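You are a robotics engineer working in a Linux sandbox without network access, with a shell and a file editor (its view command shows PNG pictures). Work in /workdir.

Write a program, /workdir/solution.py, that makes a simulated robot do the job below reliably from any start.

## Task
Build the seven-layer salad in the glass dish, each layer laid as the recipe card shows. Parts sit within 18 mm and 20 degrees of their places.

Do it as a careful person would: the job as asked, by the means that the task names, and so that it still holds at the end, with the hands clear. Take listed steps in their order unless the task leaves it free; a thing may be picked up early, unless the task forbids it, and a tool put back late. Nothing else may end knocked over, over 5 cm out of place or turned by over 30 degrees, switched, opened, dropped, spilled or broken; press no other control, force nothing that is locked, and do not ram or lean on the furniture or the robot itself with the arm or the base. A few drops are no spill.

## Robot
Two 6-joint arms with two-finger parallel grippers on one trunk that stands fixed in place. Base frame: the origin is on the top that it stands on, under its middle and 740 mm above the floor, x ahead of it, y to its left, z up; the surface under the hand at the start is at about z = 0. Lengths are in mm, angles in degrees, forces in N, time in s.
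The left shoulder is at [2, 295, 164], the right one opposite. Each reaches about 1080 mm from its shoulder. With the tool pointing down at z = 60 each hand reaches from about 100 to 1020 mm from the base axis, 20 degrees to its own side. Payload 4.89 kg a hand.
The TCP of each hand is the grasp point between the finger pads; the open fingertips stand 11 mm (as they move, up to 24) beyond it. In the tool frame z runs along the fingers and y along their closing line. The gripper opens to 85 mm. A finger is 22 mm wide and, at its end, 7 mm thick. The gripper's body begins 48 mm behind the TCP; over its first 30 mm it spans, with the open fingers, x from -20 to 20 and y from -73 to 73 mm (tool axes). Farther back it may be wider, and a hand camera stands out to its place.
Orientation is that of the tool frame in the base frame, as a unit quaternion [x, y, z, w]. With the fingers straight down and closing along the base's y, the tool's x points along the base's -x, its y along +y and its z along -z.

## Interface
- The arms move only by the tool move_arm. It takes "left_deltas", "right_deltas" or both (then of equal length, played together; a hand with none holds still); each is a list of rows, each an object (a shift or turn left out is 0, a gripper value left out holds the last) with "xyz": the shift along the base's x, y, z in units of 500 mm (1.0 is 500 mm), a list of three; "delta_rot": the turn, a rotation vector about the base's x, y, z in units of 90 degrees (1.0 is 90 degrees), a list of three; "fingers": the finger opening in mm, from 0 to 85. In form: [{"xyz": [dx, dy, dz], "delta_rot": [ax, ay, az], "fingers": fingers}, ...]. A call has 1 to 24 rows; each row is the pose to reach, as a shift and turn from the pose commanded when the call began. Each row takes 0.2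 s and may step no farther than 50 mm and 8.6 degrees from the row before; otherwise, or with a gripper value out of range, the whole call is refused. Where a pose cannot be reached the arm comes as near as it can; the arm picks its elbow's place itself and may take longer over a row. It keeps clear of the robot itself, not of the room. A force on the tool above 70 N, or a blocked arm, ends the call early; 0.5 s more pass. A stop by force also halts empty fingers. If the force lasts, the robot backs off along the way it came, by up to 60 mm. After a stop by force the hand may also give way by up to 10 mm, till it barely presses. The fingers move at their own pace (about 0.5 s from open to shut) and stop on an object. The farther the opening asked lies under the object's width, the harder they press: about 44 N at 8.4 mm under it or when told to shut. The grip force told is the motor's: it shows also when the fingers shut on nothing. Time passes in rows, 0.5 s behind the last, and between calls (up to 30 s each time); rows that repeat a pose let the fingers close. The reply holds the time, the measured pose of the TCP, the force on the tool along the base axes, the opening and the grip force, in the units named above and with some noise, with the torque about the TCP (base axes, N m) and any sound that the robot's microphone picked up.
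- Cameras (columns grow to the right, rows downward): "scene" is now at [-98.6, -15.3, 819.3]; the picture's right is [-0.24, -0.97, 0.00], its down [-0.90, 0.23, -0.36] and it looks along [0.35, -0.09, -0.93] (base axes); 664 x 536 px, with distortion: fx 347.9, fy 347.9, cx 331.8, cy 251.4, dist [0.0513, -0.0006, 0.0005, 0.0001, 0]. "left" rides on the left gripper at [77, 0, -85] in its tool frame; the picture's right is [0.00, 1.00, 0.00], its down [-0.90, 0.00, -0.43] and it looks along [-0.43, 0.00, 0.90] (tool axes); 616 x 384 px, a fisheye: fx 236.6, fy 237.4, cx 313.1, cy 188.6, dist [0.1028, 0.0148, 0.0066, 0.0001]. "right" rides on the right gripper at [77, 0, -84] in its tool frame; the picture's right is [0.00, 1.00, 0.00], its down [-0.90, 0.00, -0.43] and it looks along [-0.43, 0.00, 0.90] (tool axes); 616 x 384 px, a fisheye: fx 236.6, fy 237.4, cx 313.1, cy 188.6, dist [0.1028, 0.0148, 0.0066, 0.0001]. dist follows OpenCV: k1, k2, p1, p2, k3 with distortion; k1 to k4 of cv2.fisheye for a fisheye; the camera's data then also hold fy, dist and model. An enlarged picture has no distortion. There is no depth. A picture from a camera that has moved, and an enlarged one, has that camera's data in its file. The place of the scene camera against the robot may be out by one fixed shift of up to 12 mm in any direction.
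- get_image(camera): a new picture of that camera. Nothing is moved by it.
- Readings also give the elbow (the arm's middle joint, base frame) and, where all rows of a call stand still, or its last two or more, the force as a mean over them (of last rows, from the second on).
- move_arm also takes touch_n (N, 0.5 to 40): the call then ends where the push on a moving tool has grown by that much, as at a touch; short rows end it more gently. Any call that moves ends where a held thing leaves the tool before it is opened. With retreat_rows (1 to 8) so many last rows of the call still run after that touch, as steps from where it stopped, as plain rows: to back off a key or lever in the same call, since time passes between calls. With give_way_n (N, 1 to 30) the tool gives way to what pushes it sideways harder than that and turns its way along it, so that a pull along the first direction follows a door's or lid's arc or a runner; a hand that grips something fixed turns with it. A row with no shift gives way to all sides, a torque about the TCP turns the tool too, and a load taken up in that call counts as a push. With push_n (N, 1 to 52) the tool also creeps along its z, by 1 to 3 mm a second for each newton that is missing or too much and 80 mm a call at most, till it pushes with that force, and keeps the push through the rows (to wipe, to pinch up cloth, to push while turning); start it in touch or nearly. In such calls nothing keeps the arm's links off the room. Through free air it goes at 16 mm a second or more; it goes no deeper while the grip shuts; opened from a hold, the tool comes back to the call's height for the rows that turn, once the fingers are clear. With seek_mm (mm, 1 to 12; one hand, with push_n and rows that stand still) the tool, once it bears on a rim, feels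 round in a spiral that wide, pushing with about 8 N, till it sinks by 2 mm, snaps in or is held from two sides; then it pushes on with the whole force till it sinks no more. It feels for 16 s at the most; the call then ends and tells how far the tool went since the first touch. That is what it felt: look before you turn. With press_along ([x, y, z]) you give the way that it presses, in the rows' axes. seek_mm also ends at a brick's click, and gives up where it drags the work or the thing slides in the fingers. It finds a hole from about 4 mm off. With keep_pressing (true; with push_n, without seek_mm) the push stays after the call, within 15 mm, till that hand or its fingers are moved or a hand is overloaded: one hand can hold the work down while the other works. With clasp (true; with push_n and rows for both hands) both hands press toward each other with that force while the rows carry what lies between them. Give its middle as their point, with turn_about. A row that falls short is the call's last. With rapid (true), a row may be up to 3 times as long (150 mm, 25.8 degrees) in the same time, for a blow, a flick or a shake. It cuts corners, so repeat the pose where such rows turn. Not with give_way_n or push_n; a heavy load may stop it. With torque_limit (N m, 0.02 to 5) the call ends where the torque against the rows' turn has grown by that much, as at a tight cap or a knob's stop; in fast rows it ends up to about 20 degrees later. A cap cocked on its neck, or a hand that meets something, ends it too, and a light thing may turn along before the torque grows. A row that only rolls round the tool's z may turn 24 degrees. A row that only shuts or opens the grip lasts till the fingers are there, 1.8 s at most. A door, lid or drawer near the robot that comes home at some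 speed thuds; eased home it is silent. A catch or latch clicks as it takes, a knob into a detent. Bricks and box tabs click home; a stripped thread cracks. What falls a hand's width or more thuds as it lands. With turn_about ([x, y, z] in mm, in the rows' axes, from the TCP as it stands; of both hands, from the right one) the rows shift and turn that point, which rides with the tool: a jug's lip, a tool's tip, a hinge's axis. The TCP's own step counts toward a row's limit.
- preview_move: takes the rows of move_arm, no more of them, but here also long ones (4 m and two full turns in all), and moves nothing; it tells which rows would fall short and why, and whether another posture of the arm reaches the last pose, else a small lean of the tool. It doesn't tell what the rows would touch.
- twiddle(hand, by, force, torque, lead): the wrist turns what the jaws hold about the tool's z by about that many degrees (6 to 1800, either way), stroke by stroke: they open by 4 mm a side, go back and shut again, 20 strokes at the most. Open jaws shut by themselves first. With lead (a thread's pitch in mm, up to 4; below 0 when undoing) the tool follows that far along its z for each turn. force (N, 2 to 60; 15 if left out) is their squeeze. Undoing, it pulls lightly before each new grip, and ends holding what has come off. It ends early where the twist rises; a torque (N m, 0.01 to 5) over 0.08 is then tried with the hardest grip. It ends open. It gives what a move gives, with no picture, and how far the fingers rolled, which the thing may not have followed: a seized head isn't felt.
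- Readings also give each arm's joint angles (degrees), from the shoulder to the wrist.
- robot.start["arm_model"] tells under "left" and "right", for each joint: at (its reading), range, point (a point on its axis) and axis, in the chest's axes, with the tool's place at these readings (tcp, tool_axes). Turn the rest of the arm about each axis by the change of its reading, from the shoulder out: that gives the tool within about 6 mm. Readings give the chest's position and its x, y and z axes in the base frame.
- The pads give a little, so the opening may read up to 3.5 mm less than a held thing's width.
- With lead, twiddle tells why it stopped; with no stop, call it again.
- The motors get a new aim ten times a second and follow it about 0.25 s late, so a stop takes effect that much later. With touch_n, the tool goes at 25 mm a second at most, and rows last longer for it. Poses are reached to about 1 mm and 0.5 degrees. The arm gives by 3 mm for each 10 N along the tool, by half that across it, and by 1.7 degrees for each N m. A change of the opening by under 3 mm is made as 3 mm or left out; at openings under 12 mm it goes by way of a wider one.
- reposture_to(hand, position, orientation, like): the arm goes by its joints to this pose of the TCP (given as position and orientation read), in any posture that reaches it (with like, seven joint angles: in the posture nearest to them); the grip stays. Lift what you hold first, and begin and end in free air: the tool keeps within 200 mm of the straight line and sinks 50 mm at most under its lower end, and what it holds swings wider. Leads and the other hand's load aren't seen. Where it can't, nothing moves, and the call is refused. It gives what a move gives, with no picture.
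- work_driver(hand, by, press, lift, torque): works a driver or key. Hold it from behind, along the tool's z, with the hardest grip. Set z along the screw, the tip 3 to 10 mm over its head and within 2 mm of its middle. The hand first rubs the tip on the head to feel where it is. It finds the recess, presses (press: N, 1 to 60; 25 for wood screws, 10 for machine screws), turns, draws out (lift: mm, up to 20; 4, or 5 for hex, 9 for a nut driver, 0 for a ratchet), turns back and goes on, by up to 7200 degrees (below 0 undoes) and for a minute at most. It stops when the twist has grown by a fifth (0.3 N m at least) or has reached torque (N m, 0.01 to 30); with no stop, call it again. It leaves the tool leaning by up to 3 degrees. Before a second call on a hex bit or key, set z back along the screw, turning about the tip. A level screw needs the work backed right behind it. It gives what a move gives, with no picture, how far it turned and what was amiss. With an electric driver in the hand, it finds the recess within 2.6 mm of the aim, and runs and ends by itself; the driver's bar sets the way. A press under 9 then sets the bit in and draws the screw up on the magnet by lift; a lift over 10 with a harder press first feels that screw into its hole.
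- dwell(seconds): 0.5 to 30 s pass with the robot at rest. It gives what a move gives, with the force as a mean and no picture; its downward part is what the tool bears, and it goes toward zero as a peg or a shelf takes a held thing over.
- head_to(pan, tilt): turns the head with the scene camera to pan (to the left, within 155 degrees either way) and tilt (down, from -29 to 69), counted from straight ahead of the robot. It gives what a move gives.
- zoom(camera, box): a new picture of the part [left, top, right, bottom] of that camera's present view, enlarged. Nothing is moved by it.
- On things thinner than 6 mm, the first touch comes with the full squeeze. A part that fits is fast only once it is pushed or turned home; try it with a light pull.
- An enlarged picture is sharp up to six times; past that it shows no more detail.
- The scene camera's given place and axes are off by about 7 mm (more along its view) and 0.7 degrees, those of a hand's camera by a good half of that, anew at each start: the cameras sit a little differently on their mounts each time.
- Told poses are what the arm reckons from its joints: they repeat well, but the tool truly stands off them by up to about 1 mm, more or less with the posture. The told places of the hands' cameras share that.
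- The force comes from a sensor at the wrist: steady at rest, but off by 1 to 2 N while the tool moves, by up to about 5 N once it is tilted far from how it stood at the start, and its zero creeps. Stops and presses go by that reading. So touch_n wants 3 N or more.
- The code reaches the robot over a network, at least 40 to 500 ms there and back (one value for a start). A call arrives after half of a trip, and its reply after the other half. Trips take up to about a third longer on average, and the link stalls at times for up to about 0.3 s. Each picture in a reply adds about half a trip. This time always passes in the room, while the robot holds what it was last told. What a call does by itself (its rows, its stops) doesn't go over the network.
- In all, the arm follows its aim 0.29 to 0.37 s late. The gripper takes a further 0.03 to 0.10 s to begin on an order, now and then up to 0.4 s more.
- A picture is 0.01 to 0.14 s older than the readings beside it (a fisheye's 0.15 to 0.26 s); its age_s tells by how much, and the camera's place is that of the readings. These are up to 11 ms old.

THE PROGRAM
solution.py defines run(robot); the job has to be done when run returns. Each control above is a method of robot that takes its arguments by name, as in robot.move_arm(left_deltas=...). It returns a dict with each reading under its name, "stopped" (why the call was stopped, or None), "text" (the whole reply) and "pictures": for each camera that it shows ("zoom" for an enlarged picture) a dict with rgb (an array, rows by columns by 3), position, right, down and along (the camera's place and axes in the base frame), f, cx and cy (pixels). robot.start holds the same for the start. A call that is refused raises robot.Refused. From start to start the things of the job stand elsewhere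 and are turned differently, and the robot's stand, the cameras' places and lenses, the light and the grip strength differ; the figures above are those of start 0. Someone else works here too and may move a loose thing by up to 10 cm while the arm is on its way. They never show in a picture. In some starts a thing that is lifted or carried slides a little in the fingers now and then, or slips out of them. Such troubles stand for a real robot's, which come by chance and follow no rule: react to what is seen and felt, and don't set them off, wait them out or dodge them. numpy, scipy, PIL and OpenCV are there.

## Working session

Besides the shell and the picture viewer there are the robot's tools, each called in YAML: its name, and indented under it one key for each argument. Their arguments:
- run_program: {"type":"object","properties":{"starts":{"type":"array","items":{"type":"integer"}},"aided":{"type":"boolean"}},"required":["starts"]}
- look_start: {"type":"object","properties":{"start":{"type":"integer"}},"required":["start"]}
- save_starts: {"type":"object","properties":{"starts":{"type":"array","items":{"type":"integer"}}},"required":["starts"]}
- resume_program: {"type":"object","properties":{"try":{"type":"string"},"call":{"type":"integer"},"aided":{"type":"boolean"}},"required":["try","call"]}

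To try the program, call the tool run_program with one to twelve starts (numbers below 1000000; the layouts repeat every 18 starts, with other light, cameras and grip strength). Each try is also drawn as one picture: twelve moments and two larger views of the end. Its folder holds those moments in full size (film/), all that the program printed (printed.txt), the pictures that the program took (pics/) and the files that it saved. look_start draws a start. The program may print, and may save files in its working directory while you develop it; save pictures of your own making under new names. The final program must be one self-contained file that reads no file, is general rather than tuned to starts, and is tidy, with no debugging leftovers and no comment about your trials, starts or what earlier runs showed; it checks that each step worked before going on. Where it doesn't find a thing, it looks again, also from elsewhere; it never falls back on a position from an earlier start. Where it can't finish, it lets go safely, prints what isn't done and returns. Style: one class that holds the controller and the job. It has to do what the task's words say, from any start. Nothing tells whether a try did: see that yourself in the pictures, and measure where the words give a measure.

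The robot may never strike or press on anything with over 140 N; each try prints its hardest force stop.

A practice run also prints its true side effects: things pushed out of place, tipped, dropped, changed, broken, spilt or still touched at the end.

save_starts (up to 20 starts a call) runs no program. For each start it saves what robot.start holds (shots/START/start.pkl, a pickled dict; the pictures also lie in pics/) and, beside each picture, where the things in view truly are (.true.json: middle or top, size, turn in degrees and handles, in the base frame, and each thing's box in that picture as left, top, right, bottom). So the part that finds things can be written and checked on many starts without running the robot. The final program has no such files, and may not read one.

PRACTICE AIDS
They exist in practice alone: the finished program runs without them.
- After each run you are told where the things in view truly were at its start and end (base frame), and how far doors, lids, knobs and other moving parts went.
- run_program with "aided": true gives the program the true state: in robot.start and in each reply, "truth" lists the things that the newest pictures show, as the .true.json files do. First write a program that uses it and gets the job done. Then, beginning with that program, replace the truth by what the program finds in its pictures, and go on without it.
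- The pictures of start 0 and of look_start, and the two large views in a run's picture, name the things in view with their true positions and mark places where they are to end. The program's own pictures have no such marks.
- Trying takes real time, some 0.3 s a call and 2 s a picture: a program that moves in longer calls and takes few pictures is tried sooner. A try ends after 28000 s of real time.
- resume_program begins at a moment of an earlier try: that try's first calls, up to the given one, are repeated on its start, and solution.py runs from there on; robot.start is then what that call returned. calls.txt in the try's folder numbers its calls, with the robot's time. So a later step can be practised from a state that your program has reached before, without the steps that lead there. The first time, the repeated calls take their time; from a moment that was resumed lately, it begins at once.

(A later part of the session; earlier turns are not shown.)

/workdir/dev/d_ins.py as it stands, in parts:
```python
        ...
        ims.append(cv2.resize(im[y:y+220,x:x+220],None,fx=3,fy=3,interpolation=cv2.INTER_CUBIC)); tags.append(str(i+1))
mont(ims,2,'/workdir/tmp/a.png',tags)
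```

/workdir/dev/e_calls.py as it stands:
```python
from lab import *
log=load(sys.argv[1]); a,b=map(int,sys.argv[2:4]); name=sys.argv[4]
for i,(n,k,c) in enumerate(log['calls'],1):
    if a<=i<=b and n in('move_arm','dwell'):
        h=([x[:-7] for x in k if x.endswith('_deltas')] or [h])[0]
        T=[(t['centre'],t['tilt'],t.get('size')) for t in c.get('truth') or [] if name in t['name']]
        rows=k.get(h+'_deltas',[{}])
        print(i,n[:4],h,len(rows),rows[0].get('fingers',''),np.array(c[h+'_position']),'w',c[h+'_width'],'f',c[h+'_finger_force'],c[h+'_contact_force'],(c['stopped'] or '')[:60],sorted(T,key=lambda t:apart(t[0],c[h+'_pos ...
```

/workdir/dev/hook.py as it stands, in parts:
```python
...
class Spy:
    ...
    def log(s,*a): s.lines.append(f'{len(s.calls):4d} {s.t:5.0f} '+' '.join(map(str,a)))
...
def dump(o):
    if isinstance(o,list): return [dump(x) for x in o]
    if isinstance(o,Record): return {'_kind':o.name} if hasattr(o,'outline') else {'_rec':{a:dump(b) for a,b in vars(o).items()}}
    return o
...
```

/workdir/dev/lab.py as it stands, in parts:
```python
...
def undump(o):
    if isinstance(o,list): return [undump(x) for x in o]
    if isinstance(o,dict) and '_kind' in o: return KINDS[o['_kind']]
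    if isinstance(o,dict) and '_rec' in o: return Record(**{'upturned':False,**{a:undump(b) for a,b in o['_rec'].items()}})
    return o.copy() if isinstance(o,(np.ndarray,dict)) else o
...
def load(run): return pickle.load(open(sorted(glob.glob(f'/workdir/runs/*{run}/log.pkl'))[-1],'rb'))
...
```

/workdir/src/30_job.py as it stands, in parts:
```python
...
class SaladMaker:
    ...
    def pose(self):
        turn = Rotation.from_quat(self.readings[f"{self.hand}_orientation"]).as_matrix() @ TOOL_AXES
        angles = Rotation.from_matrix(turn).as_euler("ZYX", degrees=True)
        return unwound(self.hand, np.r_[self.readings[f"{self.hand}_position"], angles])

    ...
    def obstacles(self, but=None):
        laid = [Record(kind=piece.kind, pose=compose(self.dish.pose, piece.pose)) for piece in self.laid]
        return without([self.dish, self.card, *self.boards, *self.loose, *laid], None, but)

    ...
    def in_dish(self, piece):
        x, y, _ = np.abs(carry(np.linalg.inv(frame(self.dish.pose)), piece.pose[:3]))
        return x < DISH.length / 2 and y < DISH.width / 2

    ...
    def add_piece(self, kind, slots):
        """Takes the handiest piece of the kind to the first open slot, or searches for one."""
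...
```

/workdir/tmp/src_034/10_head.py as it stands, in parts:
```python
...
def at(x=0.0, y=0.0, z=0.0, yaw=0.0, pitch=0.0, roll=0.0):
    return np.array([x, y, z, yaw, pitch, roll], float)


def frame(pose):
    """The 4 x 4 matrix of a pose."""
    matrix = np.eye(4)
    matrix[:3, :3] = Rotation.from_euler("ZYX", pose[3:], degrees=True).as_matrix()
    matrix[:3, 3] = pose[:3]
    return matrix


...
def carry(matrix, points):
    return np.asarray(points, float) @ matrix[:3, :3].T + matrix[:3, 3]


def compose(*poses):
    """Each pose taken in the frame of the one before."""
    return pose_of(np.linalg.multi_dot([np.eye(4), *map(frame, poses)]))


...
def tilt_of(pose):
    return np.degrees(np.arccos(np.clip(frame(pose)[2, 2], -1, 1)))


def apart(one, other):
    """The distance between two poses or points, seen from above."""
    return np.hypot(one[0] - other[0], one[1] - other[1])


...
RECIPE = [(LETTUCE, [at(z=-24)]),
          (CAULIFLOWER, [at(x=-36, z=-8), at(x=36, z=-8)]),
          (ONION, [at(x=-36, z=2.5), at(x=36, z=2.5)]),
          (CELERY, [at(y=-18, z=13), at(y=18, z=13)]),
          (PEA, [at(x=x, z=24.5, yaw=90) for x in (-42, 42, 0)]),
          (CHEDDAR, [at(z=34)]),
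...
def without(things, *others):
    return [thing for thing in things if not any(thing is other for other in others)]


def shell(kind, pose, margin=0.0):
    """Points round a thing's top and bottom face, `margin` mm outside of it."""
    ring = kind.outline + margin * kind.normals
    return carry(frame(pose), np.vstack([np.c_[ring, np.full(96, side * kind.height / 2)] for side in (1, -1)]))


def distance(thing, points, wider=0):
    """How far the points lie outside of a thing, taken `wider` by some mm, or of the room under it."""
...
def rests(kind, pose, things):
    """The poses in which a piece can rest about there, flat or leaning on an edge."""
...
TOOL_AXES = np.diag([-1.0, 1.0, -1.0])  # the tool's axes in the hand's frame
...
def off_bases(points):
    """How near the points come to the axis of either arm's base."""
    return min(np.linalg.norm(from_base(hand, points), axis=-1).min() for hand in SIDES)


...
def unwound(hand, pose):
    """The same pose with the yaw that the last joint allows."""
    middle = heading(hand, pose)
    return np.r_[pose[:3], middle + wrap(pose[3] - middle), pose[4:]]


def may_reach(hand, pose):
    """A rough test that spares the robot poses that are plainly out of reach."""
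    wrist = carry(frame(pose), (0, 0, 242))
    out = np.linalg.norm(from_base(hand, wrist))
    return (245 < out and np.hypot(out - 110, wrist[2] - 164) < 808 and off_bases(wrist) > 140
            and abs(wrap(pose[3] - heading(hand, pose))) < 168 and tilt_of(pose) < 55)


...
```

```bash
cd /workdir && grep -l "^mode" runs/*/printed.txt | while read f; do echo "== $f"; cut -c1-400 $f | head -8; done; cd dev; python3 e_calls.py 043_start1144 395 404 cheddar; grep -n "cheddar" ../runs/043_start1151/trace.txt | cut -c1-170; cat e_hold.py
```

```text
== runs/012_start1008/printed.txt
mode 2
cheddar 62:61.9/61.9/0.0 59:59.2/59.2/0.1 56:56.1/56.1/0.0 53:53.1/53.1/0.9 50:50.8/50.8/2.3 47:48.3/48.1/3.6 44:45.6/45.6/3.7 41:42.8/42.8/7.2 38:40.3/40.3/7.0 35:37.6/37.6/9.7
  carried 37.2 9.1 [-0.2, 0.2, -0.8] [([417.0, -329.0, 119.0], 0)]
bacon 26:26.0/26.0/0.2 23:22.9/22.9/0.1 20:19.9/19.9/0.0 17:16.8/16.8/0.1 14:14.1/14.1/0.0 11:10.7/10.7/0.1 8:7.1/7.1/0.1 5:4.8/4.8/0.1
  carried 4.8 0.1 [-0.2, 0.3, -0.2] [([332.0, -313.0, 16.0], 0), ([167.0, 154.0, 12.0], 7)]
== runs/012_start1012/printed.txt
mode 0
cheddar 62:62.1/62.1/0.2 59:59.2/59.2/0.0 56:56.0/56.0/0.1 53:52.8/52.8/1.3 50:50.4/50.4/2.7
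  carried 50.4 1.6 [-0.2, 0.1, -0.8] [([351.0, -377.0, 120.0], 0)]
bacon 26:25.9/25.9/0.0 23:23.2/23.2/0.1 20:20.8/20.8/1.0 17:20.0/20.0/11.7
  carried 20.0 11.4 [0.6, 0.9, -0.6] [([271.0, -410.0, 121.0], 0), ([76.0, 209.0, 4.0], 0)]
== runs/012_start1013/printed.txt
mode 1
Traceback (most recent call last):
  File "solution.py", line 1162, in run
    d.use(hand); d.inspect(p); g,way=d.plan(p,slots[0]); d.move(*way,fingers=float(g.opening)); d.move(g.taken+at(z=0.7),step=5,feel=True)
== runs/012_start1015/printed.txt
mode 3
cheddar 51:52.1/52.1/1.4
  carried 51.6 1.6 [0.5, -0.2, -1.0] [([398.0, -355.0, 121.0], 0)]
bacon 11.5:19.7/19.7/18.8
the right arm fell short
Traceback (most recent call last):
395 move right 6  [ 399.  -399.7   35.3] w 76.5 f 0.0 [-0.3, 0.7, 0.2]  [([399.0, -396.0, 16.0], 10, [120.0, 56.0, 8.0])]
396 move right 2 76.00000000000001 [ 399.  -399.7   35.3] w 76.5 f 0.1 [-0.4, 0.6, 0.1]  [([399.0, -396.0, 16.0], 10, [120.0, 56.0, 8.0])]
397 move right 2 50.30000000000001 [ 399.1 -399.8   35.9] w 51.3 f 1.3 [-1.0, 0.0, 2.1]  [([399.0, -396.0, 16.0], 10, [120.0, 56.0, 8.0])]
398 move right 3  [ 399.1 -399.8   50.1] w 50.7 f 1.5 [-0.3, 0.6, -1.2]  [([399.0, -396.0, 30.0], 10, [120.0, 56.0, 8.0])]
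399 move right 4  [ 398.2 -399.1  134.8] w 50.7 f 2.0 [-0.3, 0.3, -0.7]  [([398.0, -395.0, 114.0], 10, [120.0, 56.0, 8.0])]
403 move right 13  [215.1  60.5 200.5] w 50.3 f 0.0 [-0.8, -0.8, 0.0] stopped in row 13 (right hand): the held thing left the tool [([214.0, 68.0, 4.0], 0, [120.0, 56.0, 8.0])]
404 dwel right 1  [215.4  60.5 200.5] w 50.3 f 0.1 [-0.7, -0.8, 0.0]  [([214.0, 68.0, 4.0], 0, [120.0, 56.0, 8.0])]
152: 409   644 == cheddar left [ 438.2 -233.3   13.   -12.2   10.6   -1. ]
158: 427   672     SLIDE cheddar slice [  0.   -0.4 -20.7] -> [  37.7   19.5 -183.5] tilt 6 w 49.2 tcp [367.8  48.1 193.6]
160: 430   675   SETBACK RuntimeError('the cheddar slipped out')
162: 437   690 == cheddar right [367.8  47.7   4.   80.5   0.    0. ]
170: 461   728 == cheddar right [ 360.3 -100.3   16.    -0.1    0.     0. ]
from lab import *
# for every stretch with fingers commanded in a range: forces while the piece is truly in the hand and after it left
name=sys.argv[1]; lo,hi=map(float,sys.argv[2:4])
for f in sorted(glob.glob('/workdir/runs/0[23]*/log.pkl')):
    try: log=pickle.load(open(f,'rb'))
    except Exception: continue
    if not isinstance(log,dict): continue
    out=[]; cur=None; h=None
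    for i,(n,k,c) in enumerate(log['calls'],1):
        if n not in('move_arm','dwell'): continue
        if n=='move_arm':
            h=[x[:-7] for x in k if x.endswith('_deltas')][0]; fi=k[h+'_deltas'][0].get('fingers')
        else: fi=None
        T=[t for t in c.get('truth') or [] if name in t['name'] and np.linalg.norm(np.subtract(t['centre'],c[h+'_position']))<45]
        if fi is not None:
            cur=None
            if T and lo<fi<hi and len(k[h+'_deltas'])==2: cur=[fi,[],[],h]; out.append(cur)
        if cur and cur[3]==h: cur[1 if T else 2].append((c[h+'_finger_force'],c[h+'_width']))
    for a,I,O,_ in out:
        print(f.split('/')[-2].replace('start',''),f'{a:.1f}','in',[x[0] for x in I],I[-1][1],'OUT',O[:5] if O else '')
```

```bash
cd /workdir/dev && grep -rl "broken\|spoil\|buckl" ../runs/*/*.txt | head; cat > e_creep.py <<'E'
from lab import *
name=sys.argv[1]
for f in sorted(sum((glob.glob(f'/workdir/runs/{p}*/log.pkl') for p in sys.argv[2:]),[])):
    try: log=pickle.load(open(f,'rb'))
    except Exception: continue
    out=[]; cur=None; h=None
    for i,(n,k,c) in enumerate(log['calls'],1):
        if n!='move_arm': continue
        h=[x[:-7] for x in k if x.endswith('_deltas')][0]; fi=k[h+'_deltas'][0].get('fingers')
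        T=[t for t in c.get('truth') or [] if name in t['name'] and np.linalg.norm(np.subtract(t['centre'],c[h+'_position']))<45]
        if fi is not None:
            cur=None
            if T and 40<fi<52 and len(k[h+'_deltas'])==2: cur=[]; out.append((i,T[0]['tilt'],cur))
        if cur is not None:
            M=np.eye(4); M[:3,:3]=Rotation.from_quat(c[h+'_orientation']).as_matrix()@TOOL_AXES; M[:3,3]=c[h+'_position']
            cur.append(f"{-carry(np.linalg.inv(M),T[0]['centre'])[2]:.1f}/{c[h+'_finger_force']}" if T else 'OUT')
    for i,t,cur in out: print(f.split('/')[-2].replace('start',''),i,t,*cur[:8])
E
python3 e_creep.py cheddar 033 035 041 042 043
```

```text
033_1084 398 0 18.5/2.2 18.5/1.8 18.7/1.6 18.1/1.1 18.7/1.6 18.2/1.1 18.7/1.3
033_1086 412 0 18.6/2.6 19.1/2.5 18.2/2.6 18.3/1.8 18.5/2.3 18.2/2.1 18.5/2.4
033_1088 446 10 18.0/2.3 19.1/1.9 19.2/1.8 18.4/1.7 18.6/1.4 18.9/1.9 18.8/2.0
033_1089 398 0 18.1/1.7 17.7/1.5 17.8/1.7 17.6/1.5 17.9/1.4 17.6/1.2 17.6/1.3
033_1090 372 10 18.4/2.8 18.7/2.0 18.7/1.8 18.8/1.5 19.0/1.4 18.9/1.1 18.3/1.8
033_1091 372 0 19.0/2.0 18.9/1.4 18.6/1.1 18.6/2.3 21.0/2.0 21.6/1.8 21.5/1.2 21.3/1.7
033_1091 407 0 18.5/2.0 17.9/1.8 18.8/2.0 18.1/1.5 18.4/1.7 18.7/1.4 18.7/1.0
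033_1092 373 10 18.5/2.2 18.8/1.7 18.8/1.9 OUT OUT OUT OUT
033_1092 401 0 19.3/2.7 19.7/1.6 19.1/1.0 19.4/1.4 19.5/1.4 19.3/1.6 19.3/2.1
033_1093 373 10 18.7/2.2 18.5/1.9 18.0/1.5 18.1/1.6 18.7/1.4 19.0/1.8 18.8/1.8
033_1094 377 0 19.1/1.5 19.0/2.1 19.4/1.8 18.8/1.2 19.4/2.5 18.7/1.5 18.9/1.9
033_1095 436 0 18.1/2.5 18.5/2.0 18.4/1.4 18.7/2.1 18.4/2.1 18.5/1.8 18.7/2.0
033_1096 383 10 18.4/2.1 19.4/1.1 18.9/1.3 19.0/1.9 19.0/1.5 19.0/1.3 18.7/1.4
033_1098 383 0 18.3/1.2 18.1/1.4 18.7/1.4 18.4/1.6 18.0/1.7 17.9/2.1 18.9/1.4
035_1117 374 0 18.1/2.7 17.9/1.2 18.1/1.7 17.8/1.8 17.6/1.2 17.6/1.3 17.7/1.2
035_1120 412 0 18.1/1.7 18.6/1.4 18.6/1.8 22.1/1.7 22.5/1.9 22.0/1.6 21.2/2.6
035_1120 443 0 18.7/2.2 18.7/1.8 18.5/1.2 18.5/1.3 18.5/1.9 18.9/1.8 18.6/1.4
035_1121 423 0 18.5/2.5 18.4/1.6 18.7/1.6 18.6/1.6 18.5/1.7 18.8/1.5 18.9/1.6
035_1126 493 10 18.3/2.2 18.4/1.8 18.8/1.5 19.0/1.6 18.7/1.7 18.6/1.9 18.6/1.6
041_1117 384 0 18.5/2.6 18.4/1.0 18.7/1.5 17.9/1.4 18.3/1.0 18.7/1.2 18.0/1.6
041_1121 423 0 18.7/2.5 18.5/1.8 19.1/1.9 19.5/1.5 18.8/2.0 19.1/1.8 19.1/2.0
041_1126 372 10 18.1/2.7 20.3/1.3 20.5/1.1 20.0/1.5 19.7/1.4 19.5/1.3 19.7/1.7
041_320 390 0 18.8/1.6 18.5/2.1 18.2/2.0 18.9/2.0 19.1/1.1 18.6/1.4 18.9/1.5
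041_5024 371 17 18.6/2.8 19.2/2.2 18.9/2.5 18.5/2.8 18.7/3.1 19.1/2.3 18.7/2.3
041_5035 372 12 19.3/2.9 18.5/1.8 19.3/1.7 19.2/1.5 18.6/1.8 19.3/1.9 19.2/2.2
041_5038 442 10 17.4/1.5 17.1/1.5 18.2/1.2 18.0/0.8 18.1/1.9 18.1/1.4 17.9/1.6
041_5039 396 10 21.3/3.5 21.1/2.6 21.5/2.3 21.7/2.5 21.0/2.5 21.8/2.7 21.2/2.4
041_5043 368 13 17.5/1.6 17.8/2.3 17.8/1.7 18.2/1.9 17.4/1.8 18.0/1.7 17.7/1.7
041_5073 410 0 19.5/2.7 19.3/1.2 19.4/1.8 19.3/1.9 19.2/1.3 19.1/1.7 19.5/1.9
041_5083 381 0 19.0/2.0 18.8/2.2 18.3/1.6 18.4/1.8 19.1/1.7 18.8/2.3 18.9/2.2
041_5090 377 0 18.8/1.9 18.8/1.2 19.5/1.6 18.6/1.8 18.7/1.6 18.6/2.1 18.8/1.9
042_1130 411 0 18.1/3.1 18.5/3.0 18.4/2.4 17.9/2.8 17.7/3.1 18.5/3.2 18.0/2.8
042_1131 460 0 18.9/1.6 18.4/1.4 19.2/2.2 18.4/1.7 19.2/2.0 19.1/1.2 19.3/2.2
042_1132 433 10 18.9/2.6 18.7/1.9 18.6/1.0 18.5/1.4 18.9/1.4 22.1/0.7 22.2/2.0 22.0/1.8
042_1133 405 10 20.9/3.9 20.6/3.1 20.5/2.8 20.8/2.8 20.4/2.8 20.5/2.6 21.2/3.2
042_1134 373 0 18.3/2.2 17.9/1.6 17.9/1.1 18.0/1.4 17.6/1.3 18.3/2.2 18.5/1.8
042_1135 384 0 18.5/2.5 18.4/1.9 18.0/2.7 19.0/2.9 18.5/2.3 18.3/2.0
042_1135 412 0 18.4/2.5 19.0/2.0 19.0/1.9 18.7/2.5 18.4/2.0 18.7/2.1 18.9/2.5
042_1136 373 17 19.2/1.8 19.0/2.0 19.0/2.0 18.9/1.8 19.0/1.8 19.1/1.5 19.1/1.8
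042_1137 373 13 19.2/2.4 19.1/1.9 18.7/2.2 19.2/1.7 18.9/2.3 18.8/1.5 19.1/1.5
042_1138 412 0 18.0/2.2 18.1/1.1 18.0/1.1 18.0/1.8 18.6/1.8 17.8/2.0 18.0/1.4
042_1139 371 0 17.9/1.8 18.4/1.8 18.3/1.6 17.9/1.0 17.9/1.9 17.9/1.4 18.5/1.4
042_1140 377 0 18.3/1.7 18.3/1.0 18.1/1.6 18.1/2.0 17.5/2.1 17.7/1.5 18.4/1.3
042_1141 371 0 18.6/4.2 18.8/4.3 19.0/3.8 18.9/3.4 18.6/3.3 18.7/3.8 18.6/3.6
043_1142 387 10 18.9/2.1 18.9/1.2 19.4/2.4 19.2/1.5 19.5/1.1 19.7/1.5 19.3/1.8
043_1143 372 0 18.6/3.6 18.7/3.2 19.2/2.7 18.9/3.3 19.4/3.1 19.0/3.5 19.1/3.2
043_1144 397 10 20.3/1.3 20.5/1.5 21.2/2.0 OUT OUT OUT OUT
043_1145 372 0 18.8/1.9 19.0/1.8 19.4/1.8 19.4/1.5 18.9/1.0 18.6/1.2 19.3/1.7
043_1146 389 10 17.8/2.3 17.9/1.8 17.8/1.7 17.8/1.9 17.8/1.3 18.6/1.4 18.6/1.8
043_1147 371 11 18.7/3.1 19.0/2.2 19.3/2.6 19.5/2.5 19.5/2.0 19.1/2.2 19.3/2.5
043_1148 377 0 18.1/1.9 17.5/0.9 19.5/2.4 18.6/1.6 18.8/1.9 19.4/1.9 18.9/2.3
043_1149 393 0 17.8/2.0 17.5/1.8 17.3/1.4 17.9/1.0 17.5/1.6 17.9/1.5 17.6/1.5
043_1150 432 10 20.0/3.0 20.5/2.3 20.4/2.5 21.0/2.9 20.2/2.9 20.5/2.8 20.6/2.6
043_1151 422 10 20.7/3.2 20.7/2.2 20.7/1.9 OUT OUT OUT OUT
043_1151 450 6 28.2/2.6 28.0/1.2 28.2/2.0 28.3/1.6 28.1/1.8 28.8/1.3
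043_1151 474 0 18.9/2.8 19.3/2.9 19.2/2.2 19.2/2.5 19.4/2.8 19.3/2.8 19.3/2.3
043_1152 373 0 18.6/1.3 18.3/2.1 18.7/1.5 18.8/1.6 18.1/1.2 18.9/1.3 18.6/1.8
043_1153 374 0 19.2/2.4 19.3/1.5 18.8/1.7 18.8/1.8 19.2/1.1 18.8/1.7 19.4/1.4
```

```bash
cd /workdir/runs && grep -h "SLIDE" 033*/trace.txt 035*/trace.txt 04[123]*/trace.txt /dev/null | sed 's/  */ /g' | cut -c1-130; ls -d 033* 035* 04[123]* | wc -l; grep -l "SLIDE" 033*/trace.txt 035*/trace.txt 04[123]*/trace.txt | tr '\n' ' '
```

```text
 42 62 SLIDE iceberg slab [ -0.6 0.2 -22.1] -> [ -62.1 -28.2 -145. ] tilt 0 w 50.4 tcp [330.9 141. 167.1]
 378 494 SLIDE cheddar slice [ -0.1 -0.2 -18.8] -> [ 31.8 -25.9 -151.7] tilt 0 w 50.3 tcp [ 360.3 -193.7 167.8]
 170 204 SLIDE onion slice [ -1.6 0.2 -17.8] -> [ -2. -2.3 -58.9] tilt 0 w 49.9 tcp [ 236.8 -142.7 101.9]
 417 542 SLIDE cheddar slice [ 0. 0.3 -18.6] -> [ -0. -0. -22.1] tilt 1 w 51.3 tcp [208. -3.7 200.1]
 133 172 SLIDE cauliflower slice [ -0.8 0.1 -17.9] -> [ 2.2 0.9 -19.6] tilt 4 w 52.4 tcp [299.2 56.2 150.6]
 253 329 SLIDE onion slice [ -0.9 0.4 -18.5] -> [ 4.2 -0.8 -27.6] tilt 0 w 50.5 tcp [295.9 57.1 70.6]
 344 440 SLIDE celery stick [ 0.3 -0.3 -21.4] -> [ 0.7 2. -117.2] tilt 0 w 13.9 tcp [273.5 312.2 135.2]
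 135 195 SLIDE onion slice [ -1.7 0.5 -18.1] -> [ -1.6 -0.1 -21.4] tilt 2 w 52.7 tcp [378.7 25.2 184.4]
 45 70 SLIDE iceberg slab [ 1.2 -0.3 -21.6] -> [ -1.4 3.1 -134.5] tilt 0 w 50.5 tcp [288.9 5.6 150.5]
 169 244 SLIDE onion slice [ -0.9 -0.9 -19.8] -> [ -1. 0.1 -34.3] tilt 0 w 50.2 tcp [289. -30.3 77.3]
 167 215 SLIDE onion slice [ -0.2 -0.2 -17.7] -> [ -1.2 -0.3 -20.7] tilt 1 w 53.6 tcp [273.3 -35.6 184.7]
 227 306 SLIDE celery stick [ 1. 0.4 -21.4] -> [ -1.4 1.9 -116.9] tilt 0 w 8.4 tcp [222.9 262.1 134.9]
 73 122 SLIDE cauliflower slice [ -1.8 0.7 -18.4] -> [ 4.2 1. -20.2] tilt 3 w 51.5 tcp [ 236.8 -143.8 184.2]
 442 664 SLIDE cheddar slice [ -0.8 -0.4 -18.9] -> [ -0.9 -0.1 -22.1] tilt 0 w 50.8 tcp [ 236.2 -105.1 108.1]
 166 235 SLIDE onion slice [ -1.2 -0.5 -17.8] -> [ -0. 0.6 -23.2] tilt 6 w 52.4 tcp [379. 24.4 185.2]
 162 236 SLIDE onion slice [ -0.2 0.2 -18.3] -> [ -1. -0.2 -118.6] tilt 0 w 50.7 tcp [ 397.6 -254.9 135.6]
 402 576 SLIDE cheddar slice [ 0.3 0.1 -21.2] -> [ 8. 1.5 -196.5] tilt 0 w 50.3 tcp [215.1 60.5 200.5]
 427 672 SLIDE cheddar slice [ 0. -0.4 -20.7] -> [ 37.7 19.5 -183.5] tilt 6 w 49.2 tcp [367.8 48.1 193.6]
52
033_start1088/trace.txt 033_start1092/trace.txt 033_start1096/trace.txt 035_start1120/trace.txt 035_start1126/trace.txt 041_start5024/trace.txt 041_start5043/trace.txt 041_start5090/trace.txt 042_start1130/trace.txt 042_start1132/trace.txt 042_start1136/trace.txt 043_start1144/trace.txt 043_start1151/trace.txt 
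```

```bash
cd /workdir/dev && cat e_free.py; echo ------; cat e_slide.py; nproc
```

```text
# when does the free fit beat the borne one, and which is right?
from lab import *
import lab
from multiprocessing import Pool
src=open('/workdir/src/30_job.py').read()
import textwrap,re
body=textwrap.dedent(src[src.index('    def refine('):src.index('    def inspect(')])
body=body.replace("    piece.pose = free if","    self.notes.append((piece,len(views),free,borne,merit(free,2.2),merit(borne,2.2)))\n    piece.pose = free if")
exec(body)
class R(SaladMaker):
    refine=refine
    def look_at(s,*a,**k):
        i=s.views.pop(0); s.robot.i=i; s.robot.truth=s.robot.log['calls'][i][2].get('truth') or []
        for n,k,c in s.robot.log['calls'][:i+1]:
            if n=='move_arm': s.readings.update(c)
        return s.look()
def one(f):
    log=pickle.load(open(f,'rb')); out=[]
    for sn in log['snaps']:
        if sn['tag']!='inspect': continue
        d=restore(log,sn,cls=R); d.notes=[]; d.views=[i for i in range(sn['call'],len(log['calls'])) if log['calls'][i][0]=='get_image'][:2]
        want=undump(sn['piece']); p=min(d.loose,key=lambda q:apart(q.pose,want.pose))
        if len(d.views)<2 or d.hand not in log['calls'][d.views[1]][2]['pictures']: continue
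        try: ok=d.inspect(p)
        except RuntimeError: ok=None
        for q,n,free,borne,a,b in d.notes:
            if a>b+.1 and q is p:
                T=[t for t in d.robot.truth if t['name']==NAMES[q.kind.name]]
                if T:
                    t=min(T,key=lambda t:apart(t['centre'],free))
                    out.append(f"{f.split('/')[-2]} {sn['call']} {q.kind.name} n{n} {a:.2f}/{b:.2f} free {free[:3]-t['centre']} {tilt_of(free):.0f} borne {borne[:3]-t['centre']} {tilt_of(borne):.0f} true {t['tilt']} {ok}")
    return out
if __name__=='__main__':
    F=sorted(glob.glob('/workdir/runs/01[58]_*/log.pkl')+glob.glob('/workdir/runs/02[01]_*/log.pkl'))
    print('\n'.join(sum(Pool().map(one,F),[])))
------
from lab import *
for run in sys.argv[1:]:
    try: log=load(run)
    except Exception as e: continue
    calls=log['calls']; S=log['snaps']
    for a,s in enumerate(S):
        if s['tag']!='plan': continue
        nxt=[t for t in S[a+1:] if t['tag'] in('letgo','inspect')]
        if not nxt: continue
        h=s['state']['hand']; kind=undump(s['piece']).kind; seq=[]
        for i in range(s['call'],nxt[0]['call']):
            n,k,c=calls[i]
            if n!='move_arm' or not c.get('truth') or c[h+'_finger_force']<0.8: continue
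            M=np.eye(4); M[:3,:3]=Rotation.from_quat(c[h+'_orientation']).as_matrix()@TOOL_AXES; M[:3,3]=c[h+'_position']
            T=[t for t in c['truth'] if t['name']==NAMES[kind.name]]
            if not T: continue
            t=min(T,key=lambda t:np.linalg.norm(t['centre']-M[:3,3])); seq.append(np.r_[carry(np.linalg.inv(M),t['centre']),wrap(t['yaw']-pose_of(M)[3],90),t['tilt']-tilt_of(pose_of(M))])
        if len(seq)>2:
            seq=np.array(seq); r=np.ptp(seq,axis=0)
            if r[:3].max()>2.2 or r[3]>2.5 or r[4]>4: print(run,s['call'],kind.name,r)
2
```

```bash
cd /workdir/dev && cat > e_stuck.py <<'E'
# Monte Carlo: a piece lands somewhere; does the planner get at it?
from lab import *
from multiprocessing import Pool
class Done(Exception): pass
class Sim(SaladMaker):
    def pose(s): return s.at
    def opening(s): return 40.
    def use(s,h): s.hand=h
    def calibrate(s): pass
    def inspect(s,p): s.at=unwound(s.hand,at(*p.pose[:2],180,0)); return True
    def reaches(s,*way): s.previews+=1; return all(may_reach(s.hand,unwound(s.hand,p)) for p in way)
    def move(s,*a,**k): return True
    def press_and_shift(s,top,shift): s.story.append(f'slide{apart(shift,at()):.0f}')
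    def take(s,g): s.story.append('take' if g.direct else 'steep'); raise Done
def bases():
    B=[]
    for f in sorted(glob.glob('/workdir/runs/04[23]*/log.pkl'))[:18]:
        log=pickle.load(open(f,'rb'))
        B+=[(f.split('/')[-2],sn) for sn in log['snaps'] if sn['tag']=='plan']
    return B
if os.path.exists('/workdir/tmp/bases.pkl'): B=pickle.load(open('/workdir/tmp/bases.pkl','rb'))
else: B=bases(); pickle.dump(B,open('/workdir/tmp/bases.pkl','wb'))
def case(seed):
    rng=np.random.default_rng(seed); run,sn=B[rng.integers(len(B))]
    d=Sim(Record(start={},Refused=ValueError)); d.story=[]; d.previews=0
    for a,b in sn['state'].items(): setattr(d,a,undump(b))
    want=undump(sn['piece']); p=min(d.loose,key=lambda q:apart(q.pose,want.pose)); p.setbacks=[]; kind=p.kind
    slots=[s for k,s in RECIPE if k is kind][0]
    for q in d.laid:
        if q.kind is kind: q.slot=min(slots,key=lambda s:apart(s,q.slot))
    things=without(d.obstacles(but=p),d.card); goal=compose(d.dish.pose,sn['slot'])
    while True:
        u=rng.uniform(0.2,1.1); pose=p.pose+u*(goal-p.pose); pose[:2]+=rng.normal(0,45,2); pose[3]=rng.choice([goal[3]+rng.normal(0,6),rng.uniform(0,360)]); pose[2:]=pose[2:]*[0,1,0,0]+[4,0,0,0]
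        p.pose=pose
        if not d.in_dish(p): break
    out=(pose[:2]-d.dish.pose[:2]); loc=carry(np.linalg.inv(frame(d.dish.pose)),pose[:3])
    out=frame(d.dish.pose)[:2,:2]@(np.sign(loc[:2])*((np.abs(loc[:2])-[91,56])==(np.abs(loc[:2])-[91,56]).max()))
    while distance(d.dish,shell(kind,pose+at(z=12))).min()<0.5 or d.in_dish(p): pose[:2]+=out
    R=list(rests(kind,pose,without(things,d.dish))); p.pose=R[rng.integers(len(R))]
    if distance(d.card,shell(kind,p.pose)).min()<-15 or off_bases(shell(kind,p.pose))<75: return None
    return run,d,p,slots
def one(seed):
    c=case(seed)
    if not c: return None
    run,d,p,slots=c; start=p.pose.copy(); t=time.process_time()
    others=[q for q in d.loose if q.kind is p.kind and q is not p]
    class Other: pass
    for q in others: q.kind=Record(**vars(q.kind))
    for i in range(8):
        try: d.add_piece(p.kind,slots)
        except Done: break
        except RuntimeError as e: d.story.append('none')
    return seed,run,p.kind.name,start,d.story,time.process_time()-t,d.previews
if __name__=='__main__':
    seeds=range(int(sys.argv[1]),int(sys.argv[2])) if len(sys.argv)==3 else list(map(int,sys.argv[3:]))
    R=[r for r in Pool(2).map(one,seeds,4) if r]
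    from collections import Counter
    print(len(R),Counter(' '.join(s.rstrip('0123456789') for s in r[4]) for r in R).most_common())
    for r in R:
        if r[4][-1] not in('take','steep') or len(sys.argv)>3: print(r[0],r[1][4:],r[2],r[3],*r[4],f'{r[5]:.0f}s',r[6])
E
time python3 e_stuck.py 0 400
```

```text
390 [('take', 288), ('none none none none none none none none', 36), ('slide take', 35), ('steep', 25), ('slide steep', 3), ('none none none slide take', 1), ('none steep', 1), ('none slide take', 1)]
0 start1144 cheddar [375.  108.6  12.7 -81.8   7.9   1.1] none none none none none none none none 17s 0
39 start1147 celery [434.  -57.7   6.  -85.2   0.   -0. ] none none none none none none none none 25s 0
53 start1144 lettuce [379.2  26.3  10.  -98.4   0.   -0. ] none none none none none none none none 20s 0
73 start1144 cheddar [213.2  60.5   4.  -90.6   0.   -0. ] none none none none none none none none 19s 0
88 start1139 lettuce [268.5  20.7  17.2  12.7  -2.4  10.5] none none none none none none none none 32s 0
91 start1143 pea pod [98.9  1.3  5.5 90.2  0.  -0. ] none none none none none none none none 33s 43
93 start1147 cauliflower [378.6  48.8  14.8  20.4  -4.6  16.7] none none none none none none none none 10s 0
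96 start1144 cheddar [ 382.8   -4.1    4.  -103.3    0.    -0. ] none none none none none none none none 20s 0
99 start1147 cauliflower [329.   48.2  16.1 204.6   6.5 -18.9] none none none none none none none none 13s 0
110 start1141 cauliflower [303.   48.7  13.1 315.5   9.2  10. ] none none none none none none none none 12s 0
115 start1141 pea pod [349.3 -63.7   5.5  80.2   0.   -0. ] none none none none none none none none 47s 80
116 start1133 bacon [343.3  41.1   4.  -90.7   0.   -0. ] none none none none none none none none 38s 16
118 start1137 lettuce [ 287.4 -120.4   25.5   13.2    4.4  -20.4] none none none none none none none none 35s 0
139 start1138 lettuce [212.3  -0.7  10.    4.    0.   -0. ] none none none none none none none none 18s 0
147 start1131 lettuce [ 253.4 -132.7   10.    -5.6    0.    -0. ] none none none none none none none none 18s 0
150 start1139 celery [306.8  19.    6.   10.3   0.   -0. ] none none none none none none none none 25s 0
160 start1131 cauliflower [206.5  33.5  13.6 153.5  -7.1 -12.8] none none none none none none none none 13s 0
161 start1147 cheddar [ 428.8 -126.8    4.   -96.1    0.    -0. ] none none none none none none none none 18s 0
184 start1136 celery [325.7 106.    6.   -5.    0.   -0. ] none none none none none none none none 24s 0
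204 start1143 pea pod [300.8  41.6   5.5  72.6   0.   -0. ] none none none none none none none none 42s 69
238 start1141 bacon [304.   55.1  12.2 -19.5   5.4  14.7] none none none none none none none none 58s 0
242 start1143 pea pod [294.8  15.2   5.5  91.6   0.   -0. ] none none none none none none none none 42s 73
243 start1146 lettuce [ 293.4 -162.8   10.    13.1    0.    -0. ] none none none none none none none none 18s 0
252 start1144 cheddar [381.4 -26.2   4.   71.5   0.   -0. ] none none none none none none none none 20s 0
263 start1144 cheddar [374.8  20.1   4.  -91.4   0.   -0. ] none none none none none none none none 21s 0
272 start1131 cheddar [ 316.  -133.9    4.     2.5    0.    -0. ] none none none none none none none none 19s 0
280 start1136 bacon [417.2 -74.9   4.    4.3   0.   -0. ] none none none none none none none none 34s 0
323 start1144 cheddar [390.   62.4   4.  -86.8   0.   -0. ] none none none none none none none none 19s 0
350 start1135 bacon [208.7  62.8   4.  -27.6   0.   -0. ] none none none none none none none none 40s 16
367 start1143 pea pod [104.5  20.9   5.5  86.4   0.   -0. ] none none none none none none none none 32s 74
368 start1147 cheddar [ 427.2 -177.9   11.   -91.1   -6.8    0.1] none none none none none none none none 19s 0
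371 start1146 cheddar [215.7  -1.3  10.8  16.   -2.5   8.7] none none none none none none none none 33s 0
374 start1144 lettuce [373.2 -46.1  16.3 -96.2  -5.1   0.6] none none none none none none none none 21s 0
375 start1134 bacon [ 296.4 -178.5    4.   329.2    0.    -0. ] none none none none none none none none 34s 8
387 start1136 celery [351.  103.6   6.    2.3   0.   -0. ] none none none none none none none none 25s 0
390 start1141 bacon [323.1  52.1  11.7 337.3   5.7  10.5] none none none none none none none none 54s 0
real	9m35.338s
user	18m15.799s
sys	0m0.486s
```

```bash
cd /workdir/dev && cat > d_stuck.py <<'E'
from e_stuck import *
def pic(d,p,extra=[]):
    im=np.full((330,330,3),255,np.uint8); c=p.pose[:2]
    def px(P): return np.int32(np.rint(np.c_[165-(P[:,1]-c[1])*.8,165-(P[:,0]-c[0])*.8]))
    for t in d.obstacles():
        if t.kind.name in('dish','card','board') or not d.in_dish(t):
            cv2.polylines(im,[cv2.convexHull(px(shell(t.kind,t.pose)))],True,(255,0,0) if t is p else {'dish':(0,0,255),'card':(0,0,0),'board':(0,160,0)}.get(t.kind.name,(200,120,0)),1+(t is p),cv2.LINE_AA)
    for b in((60,420),(60,-420),(0,0)): cv2.circle(im,tuple(px(np.array([b]))[0].tolist()),int((65 if b[0] else 35)*.8),(120,120,120),1)
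    return im
if __name__=='__main__':
    ims=[];tags=[]
    for seed in map(int,sys.argv[1:]):
        run,d,p,slots=case(seed); ims.append(pic(d,p)); tags.append(f'{seed} {p.kind.name} {tilt_of(p.pose):.0f}')
    for im,t in zip(ims,tags): cv2.putText(im,t,(4,16),0,.55,(160,0,160),1,cv2.LINE_AA); cv2.rectangle(im,(0,0),(329,329),(0,0,0))
    while len(ims)%6: ims.append(ims[0]*0)
    cv2.imwrite('/workdir/tmp/a.png',np.vstack([np.hstack(ims[i:i+6]) for i in range(0,len(ims),6)])[...,::-1])
E
S="0 39 53 73 88 91 93 96 99 110 115 116 118 139 147 150 160 161 184 204 238 242 243 252 263 272 280 323 350 367 368 371 374 375 387 390"; echo $S > ../tmp/stuck.txt; python3 d_stuck.py $S
```

```text
(no output)
```

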